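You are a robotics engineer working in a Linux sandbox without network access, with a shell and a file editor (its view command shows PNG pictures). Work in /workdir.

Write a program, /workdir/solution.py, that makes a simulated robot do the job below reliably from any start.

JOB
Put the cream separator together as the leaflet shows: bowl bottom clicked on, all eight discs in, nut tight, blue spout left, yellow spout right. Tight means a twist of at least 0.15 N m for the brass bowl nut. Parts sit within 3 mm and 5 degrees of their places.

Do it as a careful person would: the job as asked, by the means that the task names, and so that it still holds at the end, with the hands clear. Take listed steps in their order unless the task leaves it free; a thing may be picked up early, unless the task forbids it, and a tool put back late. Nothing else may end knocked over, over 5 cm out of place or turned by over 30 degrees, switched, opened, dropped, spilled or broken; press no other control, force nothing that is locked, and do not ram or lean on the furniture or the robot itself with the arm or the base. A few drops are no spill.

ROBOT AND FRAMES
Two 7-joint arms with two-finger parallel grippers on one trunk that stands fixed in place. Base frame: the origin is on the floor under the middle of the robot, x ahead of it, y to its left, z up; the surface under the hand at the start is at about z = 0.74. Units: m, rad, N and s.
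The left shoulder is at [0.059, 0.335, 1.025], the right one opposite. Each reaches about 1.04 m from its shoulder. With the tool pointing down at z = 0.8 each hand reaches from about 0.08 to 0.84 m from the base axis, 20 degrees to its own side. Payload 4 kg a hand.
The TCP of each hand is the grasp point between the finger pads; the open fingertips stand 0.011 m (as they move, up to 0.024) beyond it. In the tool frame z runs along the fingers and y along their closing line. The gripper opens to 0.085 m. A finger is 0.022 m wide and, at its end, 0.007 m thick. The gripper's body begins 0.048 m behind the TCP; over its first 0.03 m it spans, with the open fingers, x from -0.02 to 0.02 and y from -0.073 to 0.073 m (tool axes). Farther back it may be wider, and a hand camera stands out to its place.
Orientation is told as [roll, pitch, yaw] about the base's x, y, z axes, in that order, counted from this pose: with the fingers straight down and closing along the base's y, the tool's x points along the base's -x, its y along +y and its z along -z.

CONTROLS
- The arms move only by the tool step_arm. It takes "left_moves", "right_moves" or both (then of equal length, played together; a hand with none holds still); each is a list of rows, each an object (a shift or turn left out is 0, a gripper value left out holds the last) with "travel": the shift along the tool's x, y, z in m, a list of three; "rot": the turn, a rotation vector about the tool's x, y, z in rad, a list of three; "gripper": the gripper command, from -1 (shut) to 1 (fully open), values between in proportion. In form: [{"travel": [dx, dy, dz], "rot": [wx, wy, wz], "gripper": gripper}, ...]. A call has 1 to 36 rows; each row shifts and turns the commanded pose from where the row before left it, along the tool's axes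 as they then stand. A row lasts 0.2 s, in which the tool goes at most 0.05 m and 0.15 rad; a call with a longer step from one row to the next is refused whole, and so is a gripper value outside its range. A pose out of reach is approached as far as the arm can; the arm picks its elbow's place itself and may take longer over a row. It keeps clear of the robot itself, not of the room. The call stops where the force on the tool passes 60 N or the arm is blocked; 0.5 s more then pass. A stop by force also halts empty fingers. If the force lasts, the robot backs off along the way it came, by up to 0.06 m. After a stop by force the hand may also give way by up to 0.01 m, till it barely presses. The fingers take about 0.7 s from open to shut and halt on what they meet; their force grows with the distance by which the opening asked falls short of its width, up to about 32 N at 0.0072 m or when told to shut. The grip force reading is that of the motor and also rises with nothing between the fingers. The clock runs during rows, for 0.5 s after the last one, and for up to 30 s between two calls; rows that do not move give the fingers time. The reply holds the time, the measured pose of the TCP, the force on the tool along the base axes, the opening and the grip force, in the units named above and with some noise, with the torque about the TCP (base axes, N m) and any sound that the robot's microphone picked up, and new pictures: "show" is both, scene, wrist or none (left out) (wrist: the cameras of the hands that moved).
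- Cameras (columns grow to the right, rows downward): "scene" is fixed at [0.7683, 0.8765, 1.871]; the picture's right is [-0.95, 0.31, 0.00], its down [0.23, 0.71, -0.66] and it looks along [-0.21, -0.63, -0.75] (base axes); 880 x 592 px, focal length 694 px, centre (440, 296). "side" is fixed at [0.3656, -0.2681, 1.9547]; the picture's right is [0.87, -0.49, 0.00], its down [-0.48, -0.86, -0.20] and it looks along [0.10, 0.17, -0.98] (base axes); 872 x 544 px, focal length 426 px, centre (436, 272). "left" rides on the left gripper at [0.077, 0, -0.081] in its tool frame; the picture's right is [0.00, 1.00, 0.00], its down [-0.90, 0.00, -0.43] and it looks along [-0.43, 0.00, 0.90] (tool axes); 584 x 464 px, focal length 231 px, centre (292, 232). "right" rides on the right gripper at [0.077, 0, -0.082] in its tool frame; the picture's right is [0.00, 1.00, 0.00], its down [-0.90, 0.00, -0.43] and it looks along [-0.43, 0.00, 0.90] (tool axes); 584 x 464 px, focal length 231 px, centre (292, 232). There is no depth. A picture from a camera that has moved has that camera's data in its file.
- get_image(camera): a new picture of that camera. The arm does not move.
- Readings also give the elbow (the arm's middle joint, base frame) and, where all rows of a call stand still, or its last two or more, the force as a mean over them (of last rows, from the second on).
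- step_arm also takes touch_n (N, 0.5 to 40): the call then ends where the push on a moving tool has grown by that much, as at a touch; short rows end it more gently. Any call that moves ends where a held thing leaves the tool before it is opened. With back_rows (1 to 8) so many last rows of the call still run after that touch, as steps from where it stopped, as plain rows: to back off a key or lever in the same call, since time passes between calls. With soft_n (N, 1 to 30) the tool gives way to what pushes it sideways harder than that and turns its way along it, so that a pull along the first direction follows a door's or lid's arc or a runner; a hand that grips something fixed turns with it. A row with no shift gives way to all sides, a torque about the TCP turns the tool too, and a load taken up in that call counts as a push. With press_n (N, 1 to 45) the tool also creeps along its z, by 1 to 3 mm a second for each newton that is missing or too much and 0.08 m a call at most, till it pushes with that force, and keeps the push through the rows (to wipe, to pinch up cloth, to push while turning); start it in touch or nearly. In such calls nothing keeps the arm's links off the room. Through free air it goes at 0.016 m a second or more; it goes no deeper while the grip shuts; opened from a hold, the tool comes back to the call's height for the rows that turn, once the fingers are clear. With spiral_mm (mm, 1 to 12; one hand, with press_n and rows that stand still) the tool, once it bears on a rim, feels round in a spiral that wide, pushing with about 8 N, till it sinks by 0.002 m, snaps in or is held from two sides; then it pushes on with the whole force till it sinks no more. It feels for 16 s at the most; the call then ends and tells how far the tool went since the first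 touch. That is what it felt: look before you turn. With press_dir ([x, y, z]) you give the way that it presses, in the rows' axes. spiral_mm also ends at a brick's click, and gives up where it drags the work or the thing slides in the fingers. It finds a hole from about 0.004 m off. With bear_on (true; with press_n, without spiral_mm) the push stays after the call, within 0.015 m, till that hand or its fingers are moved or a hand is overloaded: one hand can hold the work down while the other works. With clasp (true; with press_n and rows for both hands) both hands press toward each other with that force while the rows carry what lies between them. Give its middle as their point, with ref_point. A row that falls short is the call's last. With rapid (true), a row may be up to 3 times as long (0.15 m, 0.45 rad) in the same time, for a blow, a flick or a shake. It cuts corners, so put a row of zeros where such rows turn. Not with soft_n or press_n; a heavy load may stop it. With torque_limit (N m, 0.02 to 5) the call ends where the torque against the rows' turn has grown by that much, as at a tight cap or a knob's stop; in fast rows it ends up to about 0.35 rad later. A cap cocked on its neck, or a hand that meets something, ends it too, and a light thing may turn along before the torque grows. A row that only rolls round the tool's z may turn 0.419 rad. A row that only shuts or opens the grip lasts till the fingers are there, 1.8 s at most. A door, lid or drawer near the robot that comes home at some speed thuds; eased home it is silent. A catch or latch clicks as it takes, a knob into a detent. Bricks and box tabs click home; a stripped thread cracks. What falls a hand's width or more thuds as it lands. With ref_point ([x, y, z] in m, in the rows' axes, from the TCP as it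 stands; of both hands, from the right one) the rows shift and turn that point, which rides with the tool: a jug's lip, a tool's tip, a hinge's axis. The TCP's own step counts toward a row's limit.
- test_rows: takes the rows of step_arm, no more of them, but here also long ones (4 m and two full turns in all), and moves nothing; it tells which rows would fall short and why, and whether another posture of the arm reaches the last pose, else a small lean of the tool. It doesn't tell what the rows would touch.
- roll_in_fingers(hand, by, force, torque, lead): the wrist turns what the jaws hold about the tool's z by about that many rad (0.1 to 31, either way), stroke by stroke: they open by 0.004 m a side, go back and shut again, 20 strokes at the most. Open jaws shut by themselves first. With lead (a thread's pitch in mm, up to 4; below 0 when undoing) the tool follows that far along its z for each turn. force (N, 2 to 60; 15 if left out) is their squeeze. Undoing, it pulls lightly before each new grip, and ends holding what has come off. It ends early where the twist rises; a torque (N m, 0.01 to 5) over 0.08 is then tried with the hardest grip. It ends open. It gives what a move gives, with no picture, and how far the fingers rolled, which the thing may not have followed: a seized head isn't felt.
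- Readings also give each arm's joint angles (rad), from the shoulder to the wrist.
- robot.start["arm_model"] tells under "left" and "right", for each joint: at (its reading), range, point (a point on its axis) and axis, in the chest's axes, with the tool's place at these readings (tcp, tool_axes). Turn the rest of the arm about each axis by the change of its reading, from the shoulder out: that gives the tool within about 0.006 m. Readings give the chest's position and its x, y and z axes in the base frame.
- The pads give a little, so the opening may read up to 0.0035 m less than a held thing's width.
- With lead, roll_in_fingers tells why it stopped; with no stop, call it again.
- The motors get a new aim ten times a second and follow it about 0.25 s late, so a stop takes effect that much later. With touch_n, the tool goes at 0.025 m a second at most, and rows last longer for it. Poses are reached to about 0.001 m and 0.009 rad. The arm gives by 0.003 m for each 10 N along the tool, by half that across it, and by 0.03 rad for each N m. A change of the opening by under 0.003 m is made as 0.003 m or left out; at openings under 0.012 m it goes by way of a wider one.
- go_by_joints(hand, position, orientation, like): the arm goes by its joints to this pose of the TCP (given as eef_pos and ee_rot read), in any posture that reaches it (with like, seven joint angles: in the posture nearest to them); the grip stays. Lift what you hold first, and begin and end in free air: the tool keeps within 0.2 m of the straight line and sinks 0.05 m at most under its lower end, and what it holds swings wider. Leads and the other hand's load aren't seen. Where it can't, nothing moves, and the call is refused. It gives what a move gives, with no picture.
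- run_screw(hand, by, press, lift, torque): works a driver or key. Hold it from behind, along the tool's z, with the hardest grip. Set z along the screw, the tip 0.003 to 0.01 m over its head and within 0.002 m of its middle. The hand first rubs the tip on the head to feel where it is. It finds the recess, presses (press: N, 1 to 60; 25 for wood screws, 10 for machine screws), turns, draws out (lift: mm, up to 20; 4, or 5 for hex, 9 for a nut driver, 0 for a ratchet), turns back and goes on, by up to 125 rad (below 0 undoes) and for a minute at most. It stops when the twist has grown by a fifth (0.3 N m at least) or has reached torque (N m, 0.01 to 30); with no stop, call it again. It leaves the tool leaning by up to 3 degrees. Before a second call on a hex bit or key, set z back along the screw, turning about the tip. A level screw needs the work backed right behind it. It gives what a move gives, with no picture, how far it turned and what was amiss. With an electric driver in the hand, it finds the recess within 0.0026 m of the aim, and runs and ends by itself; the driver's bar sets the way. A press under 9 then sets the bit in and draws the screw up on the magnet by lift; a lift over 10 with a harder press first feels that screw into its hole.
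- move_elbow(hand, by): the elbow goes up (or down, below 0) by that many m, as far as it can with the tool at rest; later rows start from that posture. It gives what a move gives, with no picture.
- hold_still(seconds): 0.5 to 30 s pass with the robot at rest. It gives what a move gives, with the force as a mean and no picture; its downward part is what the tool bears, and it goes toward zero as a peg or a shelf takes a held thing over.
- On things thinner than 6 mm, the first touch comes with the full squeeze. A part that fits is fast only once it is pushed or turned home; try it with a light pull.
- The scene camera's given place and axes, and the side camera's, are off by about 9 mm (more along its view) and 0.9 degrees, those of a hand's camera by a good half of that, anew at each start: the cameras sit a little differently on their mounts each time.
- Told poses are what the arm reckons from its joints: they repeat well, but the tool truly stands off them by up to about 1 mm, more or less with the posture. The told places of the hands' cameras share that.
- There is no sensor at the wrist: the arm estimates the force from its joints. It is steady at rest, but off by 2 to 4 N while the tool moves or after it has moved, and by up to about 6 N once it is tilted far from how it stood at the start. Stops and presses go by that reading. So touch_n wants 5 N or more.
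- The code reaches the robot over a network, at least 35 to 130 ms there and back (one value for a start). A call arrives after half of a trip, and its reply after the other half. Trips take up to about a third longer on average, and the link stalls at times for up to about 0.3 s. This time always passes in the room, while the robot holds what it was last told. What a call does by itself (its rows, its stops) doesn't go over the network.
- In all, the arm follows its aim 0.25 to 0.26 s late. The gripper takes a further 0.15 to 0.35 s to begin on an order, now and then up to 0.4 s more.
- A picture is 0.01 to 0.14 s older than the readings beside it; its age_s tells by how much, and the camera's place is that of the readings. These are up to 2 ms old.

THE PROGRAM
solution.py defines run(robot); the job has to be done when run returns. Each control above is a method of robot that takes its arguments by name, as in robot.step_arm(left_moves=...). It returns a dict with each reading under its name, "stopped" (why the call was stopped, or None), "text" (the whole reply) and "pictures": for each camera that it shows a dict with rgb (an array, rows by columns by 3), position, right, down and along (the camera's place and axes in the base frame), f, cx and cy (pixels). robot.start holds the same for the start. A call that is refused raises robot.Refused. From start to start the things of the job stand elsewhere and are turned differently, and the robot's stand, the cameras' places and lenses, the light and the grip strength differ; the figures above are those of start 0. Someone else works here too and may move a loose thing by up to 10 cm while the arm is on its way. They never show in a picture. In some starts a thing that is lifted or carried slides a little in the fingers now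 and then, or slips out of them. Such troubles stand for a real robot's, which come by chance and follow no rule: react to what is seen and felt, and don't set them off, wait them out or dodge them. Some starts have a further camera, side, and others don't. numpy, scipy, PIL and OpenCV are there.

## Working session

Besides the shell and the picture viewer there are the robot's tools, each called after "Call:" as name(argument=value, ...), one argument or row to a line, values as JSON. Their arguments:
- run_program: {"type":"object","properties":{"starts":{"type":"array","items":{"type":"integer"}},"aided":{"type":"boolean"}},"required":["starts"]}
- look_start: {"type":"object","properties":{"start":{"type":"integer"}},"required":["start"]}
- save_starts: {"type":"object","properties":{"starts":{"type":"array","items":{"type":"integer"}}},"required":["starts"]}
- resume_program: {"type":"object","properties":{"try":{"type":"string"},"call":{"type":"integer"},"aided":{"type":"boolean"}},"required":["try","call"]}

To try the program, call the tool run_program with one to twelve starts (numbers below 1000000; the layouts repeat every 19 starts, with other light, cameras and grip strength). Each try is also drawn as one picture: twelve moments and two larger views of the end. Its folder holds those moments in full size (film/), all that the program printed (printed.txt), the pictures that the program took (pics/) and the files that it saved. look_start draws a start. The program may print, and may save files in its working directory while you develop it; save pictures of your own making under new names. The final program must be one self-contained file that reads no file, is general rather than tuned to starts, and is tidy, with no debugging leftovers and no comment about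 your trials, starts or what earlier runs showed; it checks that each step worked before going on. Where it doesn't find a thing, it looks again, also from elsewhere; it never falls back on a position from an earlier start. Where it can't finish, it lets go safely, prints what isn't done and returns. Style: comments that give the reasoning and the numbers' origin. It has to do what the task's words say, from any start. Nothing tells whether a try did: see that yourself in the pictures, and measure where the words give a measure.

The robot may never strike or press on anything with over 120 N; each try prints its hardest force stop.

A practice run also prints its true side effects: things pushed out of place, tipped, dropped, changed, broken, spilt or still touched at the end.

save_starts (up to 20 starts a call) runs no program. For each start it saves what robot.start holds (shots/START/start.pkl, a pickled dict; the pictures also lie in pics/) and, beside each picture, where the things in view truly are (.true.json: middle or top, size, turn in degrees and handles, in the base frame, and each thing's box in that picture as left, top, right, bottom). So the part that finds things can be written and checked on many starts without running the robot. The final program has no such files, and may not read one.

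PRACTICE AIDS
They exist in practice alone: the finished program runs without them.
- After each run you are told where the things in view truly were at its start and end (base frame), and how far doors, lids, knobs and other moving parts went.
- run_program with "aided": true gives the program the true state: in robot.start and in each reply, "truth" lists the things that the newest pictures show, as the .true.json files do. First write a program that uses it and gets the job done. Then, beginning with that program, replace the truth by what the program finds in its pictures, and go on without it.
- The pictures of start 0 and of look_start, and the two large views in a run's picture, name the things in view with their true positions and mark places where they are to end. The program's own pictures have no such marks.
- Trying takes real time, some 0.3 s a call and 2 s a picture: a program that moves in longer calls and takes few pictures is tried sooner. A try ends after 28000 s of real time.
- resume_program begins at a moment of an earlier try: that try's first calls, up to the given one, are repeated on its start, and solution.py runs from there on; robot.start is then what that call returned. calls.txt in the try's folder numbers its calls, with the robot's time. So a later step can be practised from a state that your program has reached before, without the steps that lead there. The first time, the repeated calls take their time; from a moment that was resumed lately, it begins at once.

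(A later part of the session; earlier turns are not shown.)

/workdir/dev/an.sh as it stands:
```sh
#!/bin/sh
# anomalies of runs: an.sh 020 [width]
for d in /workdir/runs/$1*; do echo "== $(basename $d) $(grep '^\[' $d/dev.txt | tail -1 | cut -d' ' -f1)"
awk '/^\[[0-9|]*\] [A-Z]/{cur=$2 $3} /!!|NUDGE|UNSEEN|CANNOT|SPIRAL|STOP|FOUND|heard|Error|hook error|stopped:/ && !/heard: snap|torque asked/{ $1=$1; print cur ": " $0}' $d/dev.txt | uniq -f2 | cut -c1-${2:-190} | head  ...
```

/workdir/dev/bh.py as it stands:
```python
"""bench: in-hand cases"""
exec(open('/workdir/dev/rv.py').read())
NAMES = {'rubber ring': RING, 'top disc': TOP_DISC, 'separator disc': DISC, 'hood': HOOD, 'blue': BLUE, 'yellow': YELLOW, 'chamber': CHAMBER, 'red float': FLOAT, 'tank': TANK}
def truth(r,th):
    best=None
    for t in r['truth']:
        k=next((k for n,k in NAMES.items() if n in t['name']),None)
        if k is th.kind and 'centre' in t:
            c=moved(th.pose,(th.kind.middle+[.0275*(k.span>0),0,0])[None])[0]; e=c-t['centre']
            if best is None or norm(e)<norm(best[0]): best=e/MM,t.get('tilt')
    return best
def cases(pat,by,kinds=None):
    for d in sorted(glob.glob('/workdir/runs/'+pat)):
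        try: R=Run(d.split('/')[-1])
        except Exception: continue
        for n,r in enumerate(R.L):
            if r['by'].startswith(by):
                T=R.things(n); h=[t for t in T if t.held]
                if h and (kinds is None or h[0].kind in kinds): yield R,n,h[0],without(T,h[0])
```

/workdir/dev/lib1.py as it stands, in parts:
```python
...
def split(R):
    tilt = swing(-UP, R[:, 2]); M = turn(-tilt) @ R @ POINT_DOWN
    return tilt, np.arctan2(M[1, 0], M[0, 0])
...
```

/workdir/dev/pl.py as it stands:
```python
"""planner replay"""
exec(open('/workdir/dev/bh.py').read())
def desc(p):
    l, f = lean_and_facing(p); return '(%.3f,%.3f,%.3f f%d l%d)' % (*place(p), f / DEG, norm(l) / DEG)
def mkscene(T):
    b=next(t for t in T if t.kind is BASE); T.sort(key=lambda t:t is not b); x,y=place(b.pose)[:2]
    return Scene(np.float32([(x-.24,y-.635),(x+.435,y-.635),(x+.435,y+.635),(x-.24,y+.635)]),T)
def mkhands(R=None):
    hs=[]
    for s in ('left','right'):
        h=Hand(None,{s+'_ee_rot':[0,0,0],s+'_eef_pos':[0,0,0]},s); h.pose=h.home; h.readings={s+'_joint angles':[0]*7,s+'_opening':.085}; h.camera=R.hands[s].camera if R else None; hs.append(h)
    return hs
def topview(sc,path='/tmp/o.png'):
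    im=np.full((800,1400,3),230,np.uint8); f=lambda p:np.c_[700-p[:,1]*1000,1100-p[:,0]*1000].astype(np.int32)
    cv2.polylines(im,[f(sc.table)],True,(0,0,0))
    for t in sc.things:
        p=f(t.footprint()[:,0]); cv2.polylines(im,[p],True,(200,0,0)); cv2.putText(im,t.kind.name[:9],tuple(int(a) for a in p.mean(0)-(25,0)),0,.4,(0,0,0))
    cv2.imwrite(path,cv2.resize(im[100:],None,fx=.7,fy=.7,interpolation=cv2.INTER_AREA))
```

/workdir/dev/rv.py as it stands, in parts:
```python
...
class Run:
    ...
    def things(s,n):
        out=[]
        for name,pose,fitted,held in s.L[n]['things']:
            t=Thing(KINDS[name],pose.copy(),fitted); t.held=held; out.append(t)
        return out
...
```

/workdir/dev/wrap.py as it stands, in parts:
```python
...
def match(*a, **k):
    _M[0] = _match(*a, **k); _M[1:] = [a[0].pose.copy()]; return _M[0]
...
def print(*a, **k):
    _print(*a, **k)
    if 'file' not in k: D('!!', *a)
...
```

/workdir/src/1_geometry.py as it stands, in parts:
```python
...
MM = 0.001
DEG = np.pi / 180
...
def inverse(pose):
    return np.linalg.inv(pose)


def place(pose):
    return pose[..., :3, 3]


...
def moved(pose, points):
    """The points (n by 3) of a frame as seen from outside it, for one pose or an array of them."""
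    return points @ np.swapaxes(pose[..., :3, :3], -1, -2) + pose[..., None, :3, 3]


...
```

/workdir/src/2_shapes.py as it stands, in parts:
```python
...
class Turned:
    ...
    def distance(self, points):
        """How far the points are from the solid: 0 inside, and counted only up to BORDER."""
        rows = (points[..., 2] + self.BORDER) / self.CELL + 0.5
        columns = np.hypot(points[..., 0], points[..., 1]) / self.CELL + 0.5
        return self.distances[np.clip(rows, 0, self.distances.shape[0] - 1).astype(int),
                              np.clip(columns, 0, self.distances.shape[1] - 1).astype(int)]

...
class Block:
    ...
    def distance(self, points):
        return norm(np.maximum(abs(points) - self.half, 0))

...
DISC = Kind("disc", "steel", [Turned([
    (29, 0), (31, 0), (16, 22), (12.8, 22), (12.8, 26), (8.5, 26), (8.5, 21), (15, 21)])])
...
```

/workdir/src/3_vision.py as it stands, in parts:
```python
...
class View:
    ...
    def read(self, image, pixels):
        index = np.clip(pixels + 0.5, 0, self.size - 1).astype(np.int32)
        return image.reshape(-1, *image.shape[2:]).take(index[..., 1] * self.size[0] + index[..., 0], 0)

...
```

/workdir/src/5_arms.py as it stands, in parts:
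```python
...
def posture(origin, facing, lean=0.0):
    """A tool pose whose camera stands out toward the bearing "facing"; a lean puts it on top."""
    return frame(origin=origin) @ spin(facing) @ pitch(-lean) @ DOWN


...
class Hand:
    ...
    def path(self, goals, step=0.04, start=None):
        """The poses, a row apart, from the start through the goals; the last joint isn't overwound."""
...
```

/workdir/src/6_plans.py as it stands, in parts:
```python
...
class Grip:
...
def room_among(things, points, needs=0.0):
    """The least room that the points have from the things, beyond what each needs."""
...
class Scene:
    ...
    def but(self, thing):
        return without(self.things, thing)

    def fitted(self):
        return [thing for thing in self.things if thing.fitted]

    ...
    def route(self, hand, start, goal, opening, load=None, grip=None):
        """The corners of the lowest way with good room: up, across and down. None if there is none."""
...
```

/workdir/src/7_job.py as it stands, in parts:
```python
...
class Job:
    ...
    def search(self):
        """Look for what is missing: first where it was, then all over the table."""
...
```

```bash
cd /workdir; dev/an.sh 025 200 24; python3 dev/off.py '025*'; tail -qn1 runs/025*/dev.txt
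```

```text
== 025_start64 [1226|2485]
RUBBERRING: [217|309] NUDGE
FLOATright: [1060|2244] FLOAT right c3.2 (0.546,-0.160,0.779 f-90 l29) (0.443,-0.166,0.779 f-59 l29) STOP tilt 0>0>0
FLOATright: [1083|2269] held right c2.2 (0.545,-0.162,0.815 f-89 l29) (0.444,-0.166,0.779 f-59 l30) STOP tilt 0>0>0
PLUGright: [1222|2483] !! The separator is put together.
== 025_start66 [1087|2440]
DISCright: [300|446] !! disc: the disc has been moved
DISCright: [313|462] FOUND [('disc', array([559.8, 126.4, 753. ]), 0, False)]
PLUGleft: [1083|2437] !! The separator is put together.
== 025_start67 [908|1482]
DISCleft: [343|596] !! disc: the fingers shut to 0 mm, which isn't the disc
DISCleft: [356|622] !! disc: not where it was: disc
DISCleft: [365|643] FOUND [('disc', array([354.9, 301.8, 753. ]), 0, False)]
DISCleft: [627|1125] ['heard: thud', 'stopped in row 18 (left hand): the held thing left the tool; the commanded pose is now the measured one']
DISCleft: [627|1125] !! disc: stopped in row 18 (left hand): the held thing left the tool; the commanded pose is now the measured one
DISCleft: [629|1127] ['heard: thud']
DISCleft: [681|1195] FOUND [('disc', array([488.2, 69.6, 842. ]), 0, False)]
DISCleft: [807|1357] FOUND [('disc', array([255.8, 219.2, 758.3]), 124, False)]
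DISCleft: [807|1374] CANNOT right (0.252,0.219,0.878 f1 l34) (0.334,0.300,0.758 f0 l64) right hand would fall short: row 30, 31, 32, 33, 34, 35 (row 30: the arm would meet the other arm; short by 0.00
DISCleft: [819|1378] DISC left c4.4 (0.251,0.222,0.773 f6 l37) (0.340,0.306,0.758 f-90 l64) STOP tilt 124>25>0
DISCleft: [833|1395] !! disc: not where it was: disc
DISCleft: [901|1476] FOUND [('disc', array([488.2, 69.6, 842. ]), 0, False)]
DISCleft: [901|1476] !! Gave up: the disc couldn't be put in. Not done: disc, top disc, hood, nut, blue spout, yellow spout, float chamber, float, tank, plug
== 025_start69 [1188|2446]
DISCright: [400|662] CANNOT left (0.448,0.281,0.890 f0 l0) (0.539,-0.079,0.886 f-59 l0) left hand would fall short: row 22, 23, 24, 25 (row 22: joint 1 at its end (1 is at the shoulder); short by 0.02
DISCright: [400|665] CANNOT left (0.444,0.281,0.890 f0 l9) (0.537,-0.076,0.886 f-59 l9) left hand would fall short: row 22, 23, 24 (row 22: joint 1 at its end (1 is at the shoulder); short by 0.014 m 
DISCright: [484|861] CANNOT left (0.572,0.394,0.890 f0 l0) (0.539,-0.080,0.898 f-59 l0) left hand would fall short: row 24, 25, 26, 27 (row 24: joint 1 at its end (1 is at the shoulder); short by 0.03
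DISCright: [484|863] CANNOT left (0.568,0.394,0.890 f0 l9) (0.537,-0.076,0.898 f-59 l9) left hand would fall short: row 25, 26, 27 (row 25: joint 1 at its end (1 is at the shoulder); short by 0.019 m 
DISCright: [484|865] CANNOT left (0.566,0.394,0.890 f0 l15) (0.533,-0.077,0.898 f-30 l14) left hand would fall short: row 25, 26, 27 (row 25: joint 1 at its end (1 is at the shoulder); short by 0.009 
DISCright: [484|866] CANNOT left (0.576,0.394,0.890 f0 l9) (0.541,-0.077,0.898 f45 l9) left hand would fall short: row 24, 25, 26, 27 (row 24: joint 1 at its end (1 is at the shoulder); short by 0.021
DISCright: [484|867] CANNOT left (0.578,0.394,0.890 f0 l15) (0.534,-0.084,0.898 f-135 l14) left hand would fall short: row 27, 28, 29, 30, 31, 32, 33, 34, 35, 36 (row 27: joint 1 at its end (1 is at t
DISCleft: [484|868] DISC left c1.2 (0.572,0.394,0.785 f0 l0) (0.380,0.060,0.785 f-59 l0) STOP tilt 0>0>0
PLUGleft: [1080|2291] !! plug: no clear way for the left hand
PLUGleft: [1080|2316] PLUG left c2.8 (0.501,-0.157,0.825 f-150 l29) (0.362,-0.008,0.825 f-75 l29) STOP tilt 0>0>0
PLUGleft: [1125|2361] held left c2.1 (0.500,-0.158,0.860 f-149 l30) (0.362,-0.008,0.826 f-74 l29) STOP tilt 0>0>0
PLUGright: [1184|2443] !! The separator is put together.
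== 025_start70 [1176|2508]
BOWLBOTTOM: [152|239] SPIRAL [ 2.1 -1. 71.5]
RUBBERRING: [255|401] NUDGE
DISCright: [456|860] CANNOT left (0.430,0.283,0.890 f0 l0) (0.538,-0.030,0.886 f-59 l0) left hand would fall short: row 21, 22, 23 (row 21: joint 1 at its end (1 is at the shoulder); short by 0.019 m 
DISCright: [456|862] CANNOT left (0.427,0.285,0.890 f-30 l8) (0.536,-0.026,0.886 f-59 l9) left hand would fall short: row 22, 23 (row 22: joint 1 at its end (1 is at the shoulder); short by 0.005 m an
DISCright: [548|1030] CANNOT left (0.328,0.422,0.890 f0 l0) (0.539,-0.029,0.898 f-59 l0) left hand would fall short: row 22, 23, 24 (row 22: joint 1 at its end (1 is at the shoulder); short by 0.013 m
DISCright: [548|1032] CANNOT left (0.331,0.423,0.890 f15 l9) (0.539,-0.033,0.898 f-90 l9) left hand would fall short: row 22, 23, 24, 25 (row 22: joint 1 at its end (1 is at the shoulder); short by 0.
DISCright: [548|1033] CANNOT left (0.334,0.422,0.890 f0 l15) (0.543,-0.025,0.898 f45 l14) left hand would fall short: row 23, 24 (row 23: joint 1 at its end (1 is at the shoulder); short by 0.02 m and
DISCright: [548|1035] CANNOT left (0.327,0.426,0.890 f-75 l8) (0.537,-0.026,0.898 f-59 l9) left hand would fall short: row 29 (row 29: joint 1 at its end (1 is at the shoulder); short by 0.035 m and 0
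PLUGright: [1171|2505] !! The separator is put together.
== 025_start71 [1194|2493]
BOWLBOTTOM: [64|168] BOWL BOTTOM right c3.0 (0.754,-0.072,0.779 f-23 l14) (0.498,0.390,0.776 f-15 l42) STOP tilt 109>109>109
BOWLBOTTOM: [105|186] held right c2.6 (0.754,-0.072,0.814 f-24 l14) (0.498,0.390,0.776 f-15 l42) STOP tilt 109>109>109
DISCright: [403|745] !! disc: not where it was: disc
DISCright: [417|763] FOUND [('disc', array([457.6, 36.5, 753. ]), 0, False)]
DISCright: [503|930] SPIRAL [-1.2 -1.3 99.3] stopped in row 2 (right hand): it sank and bears again, or is held fro
HOODright: [711|1353] SPIRAL [-0.9 -1.2 80.4] stopped in row 2 (right hand): it sank and bears again, or is held fro
PLUGright: [1190|2490] !! The separator is put together.
== 025_start72 [1173|2456]
BOWLBOTTOM: [140|212] !! bowl bottom: the left arm fell short
PLUGleft: [1061|2315] PLUG left c3.1 (0.508,-0.118,0.819 f45 l59) (0.416,-0.186,0.819 f-75 l59) STOP tilt 0>0>0
PLUGleft: [1086|2347] held left c2.4 (0.508,-0.118,0.854 f44 l59) (0.416,-0.185,0.819 f-75 l59) STOP tilt 0>0>0
PLUGleft: [1092|2352] !! plug: stopped in row 13 (left hand): the held thing left the tool; the commanded pose is now the measured one
PLUGleft: [1116|2379] FOUND [('plug', array([ 478.8, -207.8, 749. ]), 85, False)]
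PLUGright: [1169|2453] !! The separator is put together.
== 025_start74 [1206|2487]
FLOATright: [1022|2211] !! float: stopped in row 4 (right hand): the held thing left the tool; the commanded pose is now the measured one
FLOATright: [1034|2222] FOUND [('float', array([ 593.8, -108.5, 750.5]), 180, False)]
FLOATright: [1034|2233] !! float: no way is found to pick up the float
FLOATright: [1051|2248] FOUND [('float', array([ 594.8, -107.9, 750.5]), 180, False)]
FLOATright: [1051|2258] !! float: no way is found to pick up the float
FLOATright: [1065|2271] FOUND [('float', array([ 593.9, -107.9, 750.5]), 0, False)]
TANKright: [1128|2371] !! tank: the tank isn't seen to have reached its seat
PLUGleft: [1202|2484] !! The separator is put together.
== 025_start76 [850|1416]
BOWLBOTTOM: [136|207] SPIRAL [ 1.4 -0.3 67.5]
DISCright: [344|593] !! disc: stopped in row 9 (right hand): the held thing left the tool; the commanded pose is now the measured one
DISCright: [346|597] ['heard: thud, thud']
DISCright: [380|662] FOUND [('bowl bottom', array([ 638.4, -131.4, 862. ]), 0, False)]
DISCright: [397|694] !! disc: not where it was: disc, disc
DISCright: [441|768] FOUND [('disc', array([467.2, 154.3, 753. ]), 0, False)]
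DISCleft: [699|1224] FOUND [('disc', array([ 637.1, -130.9, 842. ]), 0, False)]
DISCleft: [844|1410] !! Gave up: the disc couldn't be put in. Not done: disc, top disc, hood, nut, blue spout, yellow spout, float chamber, float, tank, plug
== 025_start78 [1273|2600]
BOWLBOTTOM: [63|154] BOWL BOTTOM right c5.0 (0.725,-0.020,0.779 f-96 l14) (0.594,-0.404,0.778 f-54 l28) STOP tilt 109>109>109
BOWLBOTTOM: [113|184] held right c2.6 (0.725,-0.020,0.814 f-96 l14) (0.591,-0.405,0.776 f-59 l42) STOP tilt 109>109>109
BOWLBOTTOM: [176|263] CANNOT right (0.640,-0.089,0.993 f94 l0) (0.640,-0.089,0.993 f94 l0) right hand would fall short: row 10, 11, 12, 13, 14 (row 10: joint 6, 7 at its end (1 is at the shoulder); sh
BOWLBOTTOM: [176|265] CANNOT right (0.643,-0.122,0.986 f94 l15) (0.643,-0.122,0.986 f94 l15) right hand would fall short: row 9, 10, 11, 12, 13, 14 (row 9: joint 6, 7 at its end (1 is at the shoulder)
BOWLBOTTOM: [176|265] CANNOT right (0.621,-0.119,0.986 f64 l15) (0.621,-0.119,0.986 f64 l15) right hand would fall short: row 13 (row 13: joint 6, 7 at its end (1 is at the shoulder); short by 0.037 m
BOWLBOTTOM: [176|266] CANNOT right (0.636,-0.088,0.993 f64 l0) (0.636,-0.088,0.993 f64 l0) right hand would fall short: row 13, 14 (row 13: joint 6, 7 at its end (1 is at the shoulder); short by 0.039
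BOWLBOTTOM: [176|266] CANNOT right (0.645,-0.153,0.971 f94 l29) (0.645,-0.153,0.971 f94 l29) right hand would fall short: row 10, 11, 12, 13, 14, 15, 16 (row 10: joint 6, 7 at its end (1 is at the sho
NUTleft: [672|1258] NUT left c1.7 (0.806,0.009,0.767 f-30 l29) (0.475,0.065,0.767 f-45 l29) STOP tilt 0>0>0
NUTleft: [686|1276] held left c1.7 (0.807,0.009,0.802 f-30 l29) (0.475,0.065,0.767 f-44 l30) STOP tilt 0>0>0
PLUGright: [1268|2596] !! The separator is put together.
start64  e [-1.3 -1.4]>[-1.8 -1.4] w [0.3 1.6]>[-0.3 -0.4] cham [-0.3 -1.9]>[-1.3 -0.9] floa [-0.3 0.1]>[-0.3 -0.9] tank [-1.3 -0.9]>[-1.3 -1.9]
start66  e [-0.9 0.5]>[-0.9 0.5] w [-0.9 -0.5]>[-0.9 -0.5] cham [-0.4 0. ]>[-0.4 -1. ] floa [-0.4 -2. ]>[-0.4 -1. ] tank [-1.4 0. ]>[-0.4 0. ]
start69  e [-0.3 2. ]>[0.2 2. ] w [-1.3 0.9]>[ 0.2 -0. ] cham [-0.3 0.5]>[-0.3 0.5] floa [-0.3 -0.5]>[-0.3 -0.5] tank [-1.3 -0.5]>[-1.3 0.5]
start70  e [0.2 0.5]>[0.2 0.5] w [1.2 0.5]>[1.2 0.5] cham [1.6 0. ]>[0.6 1. ] floa [-0.4 0. ]>[-0.4 0. ] tank [-0.4 1. ]>[-0.4 0. ]
start71  e [0.5 0.1]>[0.1 1.2] w [ 2.1 -0.9]>[1. 1.1] cham [1.5 1.6]>[-0.5 0.6] floa [-0.5 -0.4]>[-0.5 -0.4] tank [-0.5 0.6]>[-0.5 0.6]
start72  e [ 0.7 -0.4]>[ 0.7 -0.4] w [1.2 0.6]>[1.2 0.6] cham [0.7 1.1]>[-0.3 1.1] floa [-0.3 1.1]>[-0.3 1.1] tank [0.7 1.1]>[-0.3 1.1]
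start74  e [ 1.3 -1.1]>[-1.1 -0.1] w [-0.3 -0.8]>[-1.3 -1.2] cham [-1.1 -1.6]>[-0.1 -0.6] floa [-1.1 -0.6]>[-0.1 0.4] tank [-0.1 -0.6]>[-0.1 0.4]
start78  e [-0.1 0.6]>[-0.7 -0.4] w [-0.5 1.5]>[-0.1 0.6] cham [-0.1 -0.9]>[-1.1 0.1] floa [1.9 1.1]>[-0.1 0.1] tank [-1.1 0.1]>[-0.1 0.1]
[1226|2485] END peak MB 226 cpu 105
[1087|2440] END peak MB 226 cpu 86
[908|1482] END peak MB 226 cpu 131
[1188|2446] END peak MB 226 cpu 108
[1176|2508] END peak MB 226 cpu 92
[1194|2493] END peak MB 227 cpu 98
[1173|2456] END peak MB 227 cpu 103
[1206|2487] END peak MB 226 cpu 114
[850|1416] END peak MB 227 cpu 129
[1273|2600] END peak MB 227 cpu 109
numpy/_core/fromnumeric.py:3860: RuntimeWarning: Mean of empty slice.
  return _methods._mean(a, axis=axis, dtype=dtype,
numpy/_core/_methods.py:144: RuntimeWarning: invalid value encountered in scalar divide
  ret = ret.dtype.type(ret / rcount)
numpy/_core/_methods.py:222: RuntimeWarning: Degrees of freedom <= 0 for slice
  ret = _var(a, axis=axis, dtype=dtype, out=out, ddof=ddof,
numpy/_core/_methods.py:180: RuntimeWarning: invalid value encountered in divide
  arrmean = um.true_divide(arrmean, div, out=arrmean,
numpy/_core/_methods.py:214: RuntimeWarning: invalid value encountered in scalar divide
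  ret = ret.dtype.type(ret / rcount)
```

```bash
cd /workdir; grep -n -B12 -A8 'left the tool' runs/025_start67/dev.txt | cut -c1-200 | head -60; echo; grep -n -B12 -A8 'left the tool' runs/025_start76/dev.txt | cut -c1-200 | head -60
```

```text
97-[583|1047]   fingers 0.67 v83 err [ 1.2 -0.8  0. ] tilt 0.4/0 op 26.0 chg [ 0.1 -0.1  0.3] 0.4
98-[583|1048]   held left c0.1 (0.410,0.493,0.819 f0 l0) (0.488,0.070,0.898 f-14 l0)  seat
99-[588|1055]   fingers 0.63 v84 err [ 0.6 -0.2 -0.2] tilt 0.2/0 op 26.0 chg [-0.1 -0.2  0.2] 0.4
100-[588|1055]   host 0.62 moved [-0.1  0.2] at [488.2  69.6]
101-[597|1076]   lower  [  0.2  -0.3 112. ] [-0.3  0.7  2. ]
102-[597|1077]   fingers 0.47 v85 err [ 0.4 -0.3 -0.1] tilt 0.6/0 op 26.0 chg [-0.1  0.3 -0.1] 0.8
103-[602|1090]   check1 0.60 v86 off [ 0.5 -0.8  0.2] axis [ 0.5 -0.8] tilt 0.3  seat err [0.2 0.6 0. ] tilt 0.0/0
104-[606|1094]   check2 0.63 v87 off [ 0.3 -0.9 -0.4] axis [ 0.3 -0.9] tilt 0.3  seat err [0.2 0.6 0. ] tilt 0.0/0
105-[606|1095] DISC left c0.2 (0.311,0.520,0.785 f15 l0) (0.488,0.070,0.904 f-59 l0)  seat
106-[610|1100]   inspect v88 0.67 err [ 0.7 -0.1  0. ] tilt 0.0/0 
107-[622|1113]   fingers 0.65 v90 err [ 1.   0.3 -0.2] tilt 0.8/0 op 23.9 chg [ 0.1 -0.1  0.4] 0.9
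108-[622|1114]   held left c0.1 (0.310,0.520,0.819 f15 l0) (0.488,0.070,0.904 f-14 l0)  seat
109:[627|1125]      ['heard: thud', 'stopped in row 18 (left hand): the held thing left the tool; the commanded pose is now the measured one']
110:[627|1125] !! disc: stopped in row 18 (left hand): the held thing left the tool; the commanded pose is now the measured one
111-[629|1127]      ['heard: thud']
112-[681|1195]   FOUND [('disc', array([488.2,  69.6, 842. ]), 0, False)]
113-[735|1266]   FOUND [('disc', array([488.2,  69.6, 842. ]), 0, False)]
114-[788|1336]   FOUND [('disc', array([488.2,  69.6, 842. ]), 0, False)]
115-[807|1357]   FOUND [('disc', array([255.8, 219.2, 758.3]), 124, False)]
116-[807|1374]   CANNOT right (0.252,0.219,0.878 f1 l34) (0.334,0.300,0.758 f0 l64) right hand would fall short: row 30, 31, 32, 33, 34, 35 (row 30: the arm would meet the other arm; short by 0.009 m 
117-[819|1378] DISC left c4.4 (0.251,0.222,0.773 f6 l37) (0.340,0.306,0.758 f-90 l64)  STOP tilt 124>25>0
118-[833|1395] !! disc: not where it was: disc

43-[303|485]   fingers 0.64 v41 err [ 0.6 -1.3 -0. ] tilt 0.8/0 op 25.5 chg [1.  0.5 0.5] 0.6
44-[303|486]   held right c0.2 (0.445,-0.047,0.820 f15 l0) (0.637,-0.132,0.873 f29 l0)  seat
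45-[306|492]   fingers 0.74 v42 err [ 0.9 -0.6  0.2] tilt 0.3/1 op 25.5 chg [0.  0.1 0. ] 0.3
46-[306|492]   host 0.67 moved [-0.3 -0.1] at [ 638.4 -131.4]
47-[317|521]   lower  [-0.1 -0.2 87.4] [0.3 0.6 1. ]
48-[317|522]   fingers 0.60 v43 err [ 0.6 -0.4  0.2] tilt 0.2/1 op 25.5 chg [ 0.5 -0.1 -0. ] 0.2
49-[322|536]   check1 0.63 v44 off [ 0.  -0.6  0. ] axis [ 0.  -0.6] tilt 0.3  seat err [ 0.4 -0.4  0. ] tilt 0.0/0
50-[326|544]   check2 0.74 v45 off [-0.3 -0.5 -0.3] axis [-0.3 -0.5] tilt 0.2  seat err [ 0.4 -0.4  0. ] tilt 0.0/0
51-[326|546] DISC right c0.2 (0.540,0.102,0.785 f15 l0) (0.638,-0.131,0.874 f0 l0)  seat
52-[330|553]   inspect v46 0.63 err [ 0.1 -0.9  0. ] tilt 0.0/0 
53-[342|585]   fingers 0.70 v48 err [ 1.2 -0.6 -0.3] tilt 1.0/0 op 24.1 chg [0.5 0.5 0.4] 0.9
54-[342|586]   held right c0.2 (0.540,0.101,0.819 f14 l0) (0.637,-0.131,0.874 f14 l0)  seat
55:[344|593]      ['stopped in row 9 (right hand): the held thing left the tool; the commanded pose is now the measured one']
56:[344|593] !! disc: stopped in row 9 (right hand): the held thing left the tool; the commanded pose is now the measured one
57-[346|597]      ['heard: thud, thud']
58-[380|662]   FOUND [('bowl bottom', array([ 638.4, -131.4,  862. ]), 0, False)]
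59-[380|665] DISC right c0.2 (0.454,0.142,0.785 f45 l0) (0.638,-0.131,0.874 f0 l0)  seat
60-[397|694] !! disc: not where it was: disc, disc
61-[441|768]   FOUND [('disc', array([467.2, 154.3, 753. ]), 0, False)]
62-[441|771] DISC right c0.2 (0.467,0.154,0.785 f45 l0) (0.638,-0.131,0.874 f0 l0)  seat
63-[450|779]   inspect v62 0.66 err [ 1.2 -1.5 -0. ] tilt 0.0/0 
64-[463|798]   fingers 0.67 v64 err [ 1.5 -0.7  0.7] tilt 1.5/0 op 25.5 chg [0.6 0.5 0.4] 1.4
```

```bash
cd /workdir; cat > /tmp/ops.py <<'E'
import glob,re
for d in sorted(glob.glob('/workdir/runs/02[2-5]*')):
    try: L=open(d+'/dev.txt').read().split('\n')
    except: continue
    cur=None; out=[]
    for l in L:
        m=re.match(r'\[\d+\|\d+\] ([A-Z ]+) (left|right)',l)
        if m: cur=m.group(1); first=True; side=m.group(2)[0]; lean=re.search(r' l(\d+)\)',l).group(1)
        if cur=='DISC':
            m=re.search(r'(fingers|UNSEEN) .* op ([\d.]+) chg \[(.*)\] ([\d.]+)',l)
            if m and first: out.append(m.group(2)+side+(lean if lean!='0' else '')); first=False
            if 'left the tool' in l and '!!' in l: out.append('DROP')
            if 'shut to' in l: out.append('MISS')
    print(d.split('/')[-1],' '.join(out))
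E
python3 /tmp/ops.py
```

```text
022_start39 23.9r 25.7r 25.1r 23.9r 26.0r 26.0r 26.0l9 23.9r
022_start40 
022_start41 25.7l 26.1l 25.7l 25.1l 25.1l 26.1l MISS 25.7l9 26.1l9
022_start42 
022_start43 24.8r 25.2r 26.0r 26.0r 26.0l8 26.0r 25.2l8 25.6l9
022_start44 24.8l 24.1l 24.1r 26.1r 26.1l 25.7r 26.1l MISS DROP 26.1l8
022_start45 24.1l 24.1l 26.0l 25.5l 26.0l 25.5l 24.1l 25.5l
022_start46 25.6r 24.0r 26.0r 26.0r 26.0r 24.0r9 24.0r9 25.2l 25.2rTraceback (most recent call last):
  File "/tmp/ops.py", line 8, in <module>
    if m: cur=m.group(1); first=True; side=m.group(2)[0]; lean=re.search(r' l(\d+)\)',l).group(1)
                                                               ^^^^^^^^^^^^^^^^^^^^^^^^^^^^^^^
AttributeError: 'NoneType' object has no attribute 'group'
```

```bash
cd /workdir; sed -i "s/if m: cur=m.group(1)/if m and 'UNFOLD' not in l and 'CANNOT' not in l: cur=m.group(1)/" /tmp/ops.py; sed -i "s/r'\\\\\[\\\\d+\\\\|\\\\d+\\\\\] (\[A-Z \]+)/r'\\\\[\\\\d+\\\\|\\\\d+\\\\] ([A-Z][A-Z ]+)/" /tmp/ops.py; python3 /tmp/ops.py; grep -h 'left the tool' runs/02[0-5]*/dev.txt | grep '!!' | cut -c1-70
```

```text
022_start39 23.9r 25.7r 25.1r 23.9r 26.0r 26.0r 26.0l9 23.9r
022_start40 
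022_start41 25.7l 26.1l 25.7l 25.1l 25.1l 26.1l MISS 25.7l9 26.1l9
022_start42 
022_start43 24.8r 25.2r 26.0r 26.0r 26.0l8 26.0r 25.2l8 25.6l9
022_start44 24.8l 24.1l 24.1r 26.1r 26.1l 25.7r 26.1l MISS DROP 26.1l8
022_start45 24.1l 24.1l 26.0l 25.5l 26.0l 25.5l 24.1l 25.5l
022_start46 25.6r 24.0r 26.0r 26.0r 26.0r 24.0r9 24.0r9 25.2l 25.2r
023_start39 23.9r 26.0r 25.1r 24.5r 26.0r 26.0r 26.0l8 23.9r DROP DROP 24.8r
023_start47 26.0r 25.2r 26.0r 25.6r 26.0r9 24.4r 26.0l9 26.0l9
024_start48 
024_start49 25.7l 25.7l 24.0l 25.9l 25.9l 25.9l 25.7l 25.7l8
024_start50 
024_start51 
024_start52 
024_start53 24.1l 25.5l 25.5l 26.1l 25.5r 25.5l 26.1l 25.5l
024_start54 25.5r 25.5r 23.9r 23.9r MISS 25.3r9 26.0r 25.5l9 23.9l9
024_start55 
024_start56 26.0l 26.0l 25.6l 26.0l 25.2l 26.0l 26.0l 26.0l9
024_start57 26.1r 25.5r 24.1r 25.5r 25.5r9 26.1r 24.1l15 24.1l15
024_start58 
024_start59 24.7r 26.0r 26.0r8 26.0r 26.0r14 25.5r 25.5l15 25.5l14
025_start64 23.9l 23.9l 26.0l 25.5l 26.0l 25.5l 23.9l 25.5l
025_start66 26.1r 25.2r 24.0r 25.5r 26.1r8 24.0r 26.1l9 26.1l9
025_start67 23.9l 26.0r MISS 26.0l 26.0r 26.0l 25.5l8 26.0l 23.9l DROP
025_start69 25.6r 25.3r 25.9r 24.0r 24.0r9 25.3r 25.3l 24.0l
025_start70 25.7l 24.0l 24.0l 25.7r 25.7r9 25.7r 25.9l14 25.2l
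025_start71 25.8r 25.5r 24.1r 25.5r 24.5r14 25.8r 25.5r9 24.1l15
025_start72 24.1l 25.5l 25.5l 25.5r 26.1l 25.5l 26.1l 25.5l
025_start74 24.7l 25.1l 25.8l 25.1r 25.8l 25.1l 25.8l 25.1l
025_start76 25.8r 25.5r 24.1r DROP 25.5r 25.5r8 25.8r 24.1l15 24.1l15
025_start78 24.8r 26.0r 26.0r8 26.0r 26.0r14 25.6r8 25.6l15 25.6l14
[294|354] !! disc: stopped in row 5 (left hand): the held thing left t
[416|535] !! disc: stopped in row 1 (right hand): the held thing left 
[417|536] !! Gave up: stopped in row 2 (right hand): the held thing le
[169|326] !! rubber ring: stopped in row 18 (right hand): the held thi
[216|428] !! rubber ring: stopped in row 2 (left hand): the held thing
[617|1129] !! hood: stopped in row 4 (left hand): the held thing left 
[143|236] !! rubber ring: stopped in row 4 (left hand): the held thing
[527|943] !! disc: stopped in row 4 (right hand): the held thing left 
[952|1736] !! float chamber: stopped in row 4 (right hand): the held t
[530|967] !! disc: stopped in row 15 (right hand): the held thing left
[643|1131] !! disc: stopped in row 1 (right hand): the held thing left
[783|1750] !! nut: stopped in row 1 (right hand): the held thing left 
[639|1617] !! hood: stopped in row 4 (left hand): the held thing left 
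[1058|2845] !! yellow spout: stopped in row 11 (right hand): the held 
[715|1741] !! nut: stopped in row 5 (left hand): the held thing left t
[627|1125] !! disc: stopped in row 18 (left hand): the held thing left
[1092|2352] !! plug: stopped in row 13 (left hand): the held thing lef
[1022|2211] !! float: stopped in row 4 (right hand): the held thing le
[344|593] !! disc: stopped in row 9 (right hand): the held thing left 
```

```bash
cd /workdir; ls runs/025_start76 runs/025_start76/film | head -30; grep -n 'left the tool' runs/025_start76/calls.txt runs/025_start67/calls.txt | cut -c1-300; head -3 runs/025_start76/calls.txt | cut -c1-400
```

```text
runs/025_start76:
calls.txt
dev.txt
film
film.png
pics
printed.txt
solution.py
views.pkl

runs/025_start76/film:
00_0s.png
01_27s.png
02_84s.png
03_111s.png
04_155s.png
05_217s.png
06_272s.png
07_376s.png
08_467s.png
09_577s.png
10_800s.png
11_851s.png
1 6.0 s go_by_joints
2 12.4 s go_by_joints
3 14.0 s step_arm
```

View /workdir/runs/025_start76/film.png

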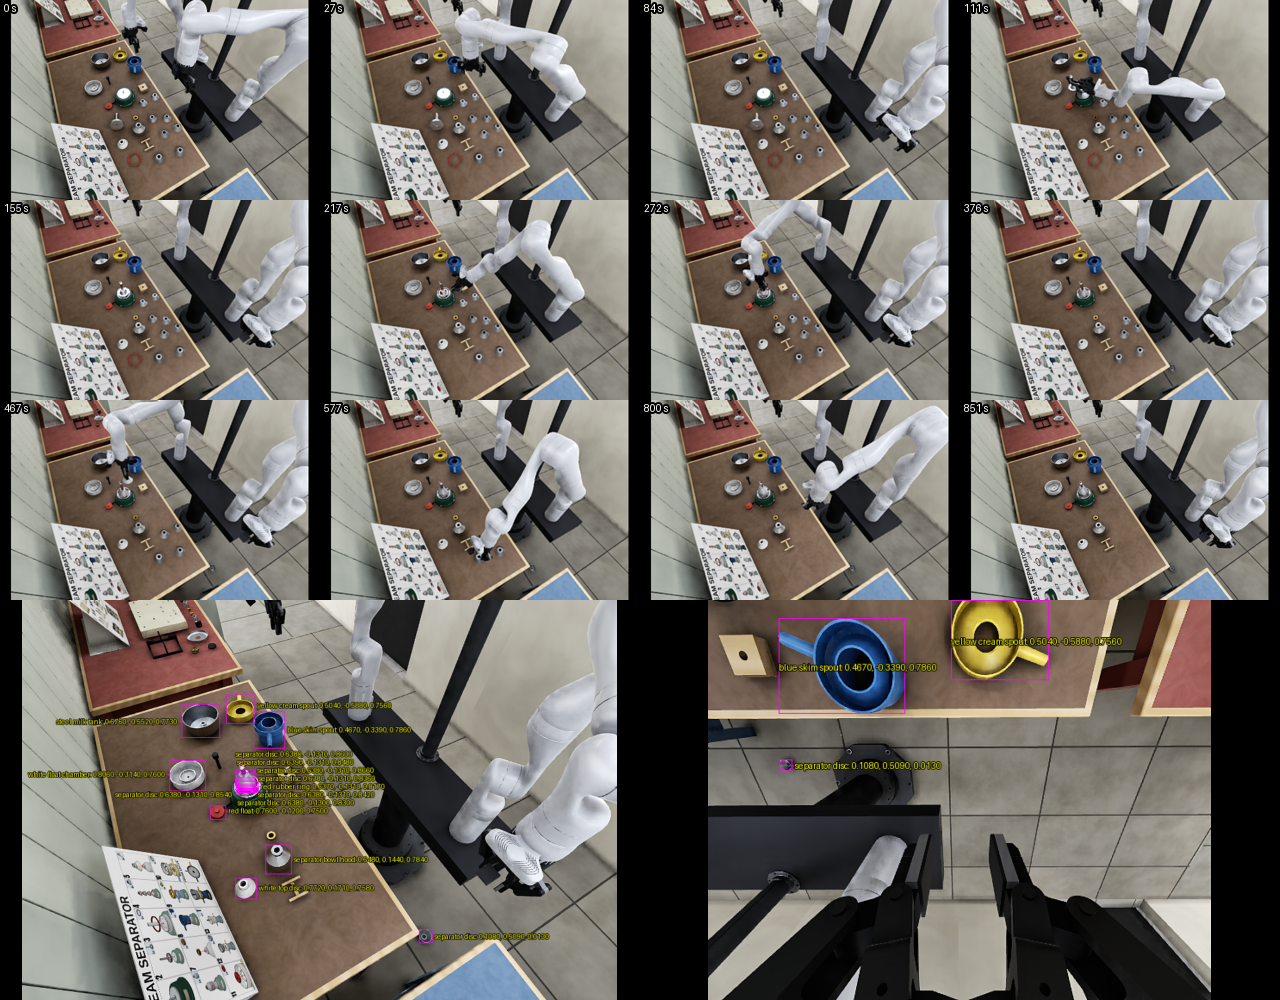

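```bash
cd /workdir; cat > /tmp/ops2.py <<'E'
import glob,re,numpy as np
rows=[]
for d in sorted(glob.glob('/workdir/runs/02[2-5]*')):
    try: L=open(d+'/dev.txt').read().split('\n')
    except: continue
    cur=None; seq=[]
    for l in L:
        m=re.match(r'\[\d+\|\d+\] ([A-Z][A-Z ]+) (left|right)',l)
        if m:
            if cur=='DISC' and len(seq)>=2: rows.append((d[-11:],seq))
            cur=m.group(1); seq=[]
        m=re.search(r'(fingers|UNSEEN) .* op ([\d.]+) chg \[(.*)\] ([\d.]+)',l)
        if m: seq.append([float(m.group(2)),*map(float,m.group(3).split()),float(m.group(4))])
for lo,hi in ((23,24.3),(24.3,25.35),(25.35,25.75),(25.75,27)):
    S=[s for n,s in rows if lo<s[0][0]<hi]
    a=np.array([[s[0][3],s[1][3],s[0][3]+s[1][3],s[0][4],s[1][4],s[1][0]-s[0][0]] for s in S]); print(lo,hi,len(S),a.mean(0).round(2),a.std(0).round(2))
for n,s in rows:
    if abs(s[1][3])>1 or s[1][4]>2.5 or abs(s[1][0]-s[0][0])>.25: print(n,s[:2])
E
python3 /tmp/ops2.py; grep -n -B6 -A3 'left the tool' runs/023_start39/dev.txt | cut -c1-170 | head -40
```

```text
23 24.3 35 [0.66 0.1  0.76 0.99 0.35 0.  ] [0.49 0.18 0.49 0.46 0.28 0.  ]
24.3 25.35 29 [ 0.67  0.11  0.78  1.26  0.25 -0.05] [1.04 0.15 1.02 0.53 0.18 0.19]
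25.35 25.75 54 [0.48 0.14 0.62 0.96 0.28 0.  ] [0.3  0.15 0.38 0.48 0.2  0.  ]
25.75 27 72 [ 0.53  0.09  0.63  1.    0.33 -0.  ] [0.37 0.16 0.42 0.44 0.23 0.04]
023_start39 [[24.5, -0.4, 0.0, 0.7, 1.1], [23.9, 0.0, -0.1, -0.0, 0.5]]
023_start39 [[24.8, -0.6, -0.1, 0.7, 0.8], [23.9, 0.2, -0.1, 0.1, 0.2]]
025_start74 [[25.8, -0.7, 0.1, 0.1, 1.0], [25.5, -0.1, -0.1, 0.1, 0.2]]
102-[493|911]   check2 0.69 v82 off [-0.5 -0.6 -1. ] tilt 0.3  seat err [0.1 1.5 0. ] tilt 0.0/0
103-[497|917] DISC right c0.4 (0.398,0.257,0.785 f45 l0) (0.588,-0.130,0.904 f0 l0) seat
104-[502|922]   inspect v83 err [ 0.3  0.5 -0. ] tilt 0.0/0
105-[511|932]   UNFOLD right [-0.7  0.  -0.1  1.6  0.   1.5  0.6]
106-[527|956]   fingers 0.71 v85 err [-0.2  0.8  0.3] tilt 1.6/0 op 23.9 chg [-0.9 -0.1  0.6] 1.4
107-[527|957]   held right c0.2 (0.398,0.256,0.819 f45 l0) (0.588,-0.130,0.904 f45 l1) seat
108:[530|967]      ['stopped in row 15 (right hand): the held thing left the tool; the commanded pose is now the measured one']
109:[530|967] !! disc: stopped in row 15 (right hand): the held thing left the tool; the commanded pose is now the measured one
110-[548|993]   FOUND [('disc', array([423.3, -95.7, 753. ]), 0, False)]
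111-[548|996] DISC right c0.3 (0.423,-0.096,0.785 f89 l0) (0.588,-0.130,0.904 f0 l0) seat
112-[563|1015] !! disc: not where it was: disc
--
120-[613|1085] !! disc: not where it was: disc
121-[621|1099]   FOUND [('disc', array([432. , -88.5, 753. ]), 0, False)]
122-[621|1102] DISC right c0.3 (0.432,-0.088,0.785 f75 l0) (0.588,-0.130,0.904 f0 l0) seat
123-[628|1108]   inspect v104 err [ -1.2   1.6 -13. ] tilt 0.0/27
124-[628|1109] DISC right c0.3 (0.431,-0.092,0.785 f75 l0) (0.588,-0.130,0.904 f0 l0) seat
125-[630|1111]   inspect v105 err [ -0.9   1.9 -13. ] tilt 0.0/27
126:[643|1131]      ['stopped in row 1 (right hand): the held thing left the tool; the commanded pose is now the measured one']
127:[643|1131] !! disc: stopped in row 1 (right hand): the held thing left the tool; the commanded pose is now the measured one
128-[644|1134] DISC right c0.3 (0.431,-0.092,0.785 f75 l0) (0.588,-0.130,0.904 f0 l0) seat
129-[645|1136]   inspect v107 err [-0.3 -0.4  0. ] tilt 0.0/0
130-[645|1138] DISC right c0.3 (0.428,-0.099,0.785 f89 l0) (0.588,-0.130,0.904 f0 l0) seat
```

```bash
cd /workdir; cat > /tmp/carry.py <<'E'
exec(open('/workdir/dev/pl.py').read())
for run in sys.argv[1:]:
    R=Run(run)
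    for n,r in enumerate(R.L[:-1]):
        if r['by'].startswith('take<') and any(t[3] for t in r['things']):
            T=R.things(n); load=next(t for t in T if t.held)
            if load.kind is not DISC: continue
            sc=mkscene(T); h=R.hands[r['side']]; h.readings=r['st']; start=h.measured; h.pose=start
            grip=Grip(inverse(load.pose)@start,.0256,.04); h.load=load; h.grip=grip
            nx=R.L[n+1]
            if nx['by'].startswith('aim'):
                h.readings=nx['st']; goal=h.measured; tag='ok'
            else:
                tag='DROP?'; 
                f={'025_start76':14,'025_start67':-14,'023_start39':45}[run]*DEG
                b=place(sc.fitted()[0].pose); goal=posture(b+[-.046*np.cos(f),-.046*np.sin(f),.189+.0451],f)
            h.readings=r['st']
            way=sc.route(h,start,goal,.0256,load,grip); P=h.path(way,.005)
            pts=moved(P@inverse(grip.pose),DISC.skin)
            rooms=np.array([min(t.distance(p).min() for t in sc.fitted()) for p in pts])
            print(run,n,tag,'op %.1f'%(h.opening/MM),len(way),'rows',len(h.path(way,.03))-1,'least room %.0f mm at %.2f'%(rooms.min()/MM,rooms.argmin()/len(P)),'loose %.0f'%(room_among([t for t in sc.but(load) if not t.fitted],pts)/MM),desc(start),desc(goal))
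E
python3 /tmp/carry.py 025_start76 025_start67 023_start39
```

```text
025_start76 33 ok op 25.8 2 rows 8 least room 17 mm at 0.73 loose 20 (0.543,-0.040,0.819 f15 l0) (0.591,-0.143,0.974 f14 l0)
025_start76 41 ok op 25.5 1 rows 9 least room 16 mm at 0.94 loose 20 (0.445,-0.047,0.819 f15 l0) (0.597,-0.156,0.973 f29 l0)
025_start76 48 DROP? op 24.1 2 rows 12 least room 16 mm at 0.99 loose 20 (0.540,0.101,0.818 f14 l0) (0.594,-0.143,0.974 f13 l0)
025_start76 64 ok op 25.5 1 rows 12 least room 15 mm at 0.99 loose 20 (0.468,0.153,0.819 f45 l0) (0.594,-0.119,0.973 f-15 l1)
025_start76 71 ok op 25.5 2 rows 16 least room 15 mm at 0.83 loose 20 (0.520,0.228,0.819 f44 l9) (0.603,-0.165,0.975 f45 l7)
025_start76 78 ok op 25.8 2 rows 17 least room 16 mm at 0.99 loose 20 (0.427,0.233,0.819 f45 l0) (0.607,-0.163,0.975 f45 l0)
025_start76 85 ok op 24.1 2 rows 17 least room 16 mm at 0.99 loose 15 (0.612,0.344,0.818 f0 l14) (0.598,-0.095,0.972 f-45 l16)
025_start76 92 ok op 24.1 1 rows 17 least room 18 mm at 0.99 loose 20 (0.488,0.367,0.818 f0 l14) (0.589,-0.105,0.975 f-29 l15)
025_start67 33 ok op 23.9 2 rows 10 least room 13 mm at 0.92 loose 20 (0.399,0.131,0.819 f0 l0) (0.465,0.110,0.973 f-60 l1)
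025_start67 41 ok op 26.0 2 rows 10 least room 16 mm at 0.98 loose 20 (0.294,0.143,0.819 f44 l0) (0.456,0.037,0.974 f45 l1)
025_start67 55 ok op 26.0 1 rows 10 least room 16 mm at 0.98 loose 20 (0.355,0.302,0.819 f0 l0) (0.466,0.109,0.974 f-60 l0)
025_start67 62 ok op 26.0 2 rows 13 least room 16 mm at 0.99 loose 20 (0.288,0.265,0.819 f44 l0) (0.456,0.037,0.973 f45 l1)
025_start67 69 ok op 26.0 1 rows 12 least room 16 mm at 0.99 loose 16 (0.411,0.391,0.819 f0 l0) (0.442,0.081,0.973 f-14 l0)
025_start67 76 ok op 25.5 1 rows 12 least room 18 mm at 0.99 loose 20 (0.322,0.375,0.819 f14 l9) (0.456,0.100,0.975 f-45 l7)
025_start67 83 ok op 26.0 1 rows 15 least room 15 mm at 0.99 loose 20 (0.410,0.493,0.818 f0 l0) (0.445,0.082,0.973 f-14 l0)
025_start67 90 DROP? op 23.9 1 rows 17 least room 16 mm at 0.99 loose 20 (0.310,0.520,0.819 f15 l0) (0.444,0.081,0.974 f-13 l0)
023_start39 32 ok op 23.9 2 rows 9 least room 13 mm at 0.72 loose 20 (0.509,-0.015,0.819 f14 l0) (0.542,-0.142,0.974 f15 l1)
023_start39 43 ok op 26.0 3 rows 9 least room 16 mm at 0.98 loose 12 (0.457,-0.083,0.819 f45 l0) (0.555,-0.163,0.973 f44 l0)
023_start39 50 ok op 25.1 2 rows 11 least room 15 mm at 0.98 loose 20 (0.416,0.018,0.819 f45 l0) (0.555,-0.163,0.973 f44 l0)
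023_start39 57 ok op 24.5 2 rows 11 least room 15 mm at 0.98 loose 20 (0.513,0.095,0.819 f14 l0) (0.544,-0.142,0.973 f14 l0)
023_start39 64 ok op 26.0 2 rows 16 least room 15 mm at 0.99 loose 20 (0.504,0.181,0.819 f44 l0) (0.557,-0.163,0.973 f45 l1)
023_start39 71 ok op 26.0 2 rows 14 least room 17 mm at 0.99 loose 20 (0.390,0.144,0.818 f45 l0) (0.554,-0.162,0.975 f45 l1)
023_start39 78 ok op 26.0 1 rows 14 least room 16 mm at 0.99 loose 20 (0.498,0.263,0.819 f0 l8) (0.551,-0.096,0.975 f-45 l8)
023_start39 85 DROP? op 23.9 2 rows 17 least room 16 mm at 0.99 loose 20 (0.399,0.256,0.819 f45 l0) (0.556,-0.162,0.974 f45 l0)
023_start39 110 ok op 24.8 2 rows 9 least room 15 mm at 0.93 loose 8 (0.427,-0.100,0.818 f90 l0) (0.547,-0.153,0.975 f29 l1)
```

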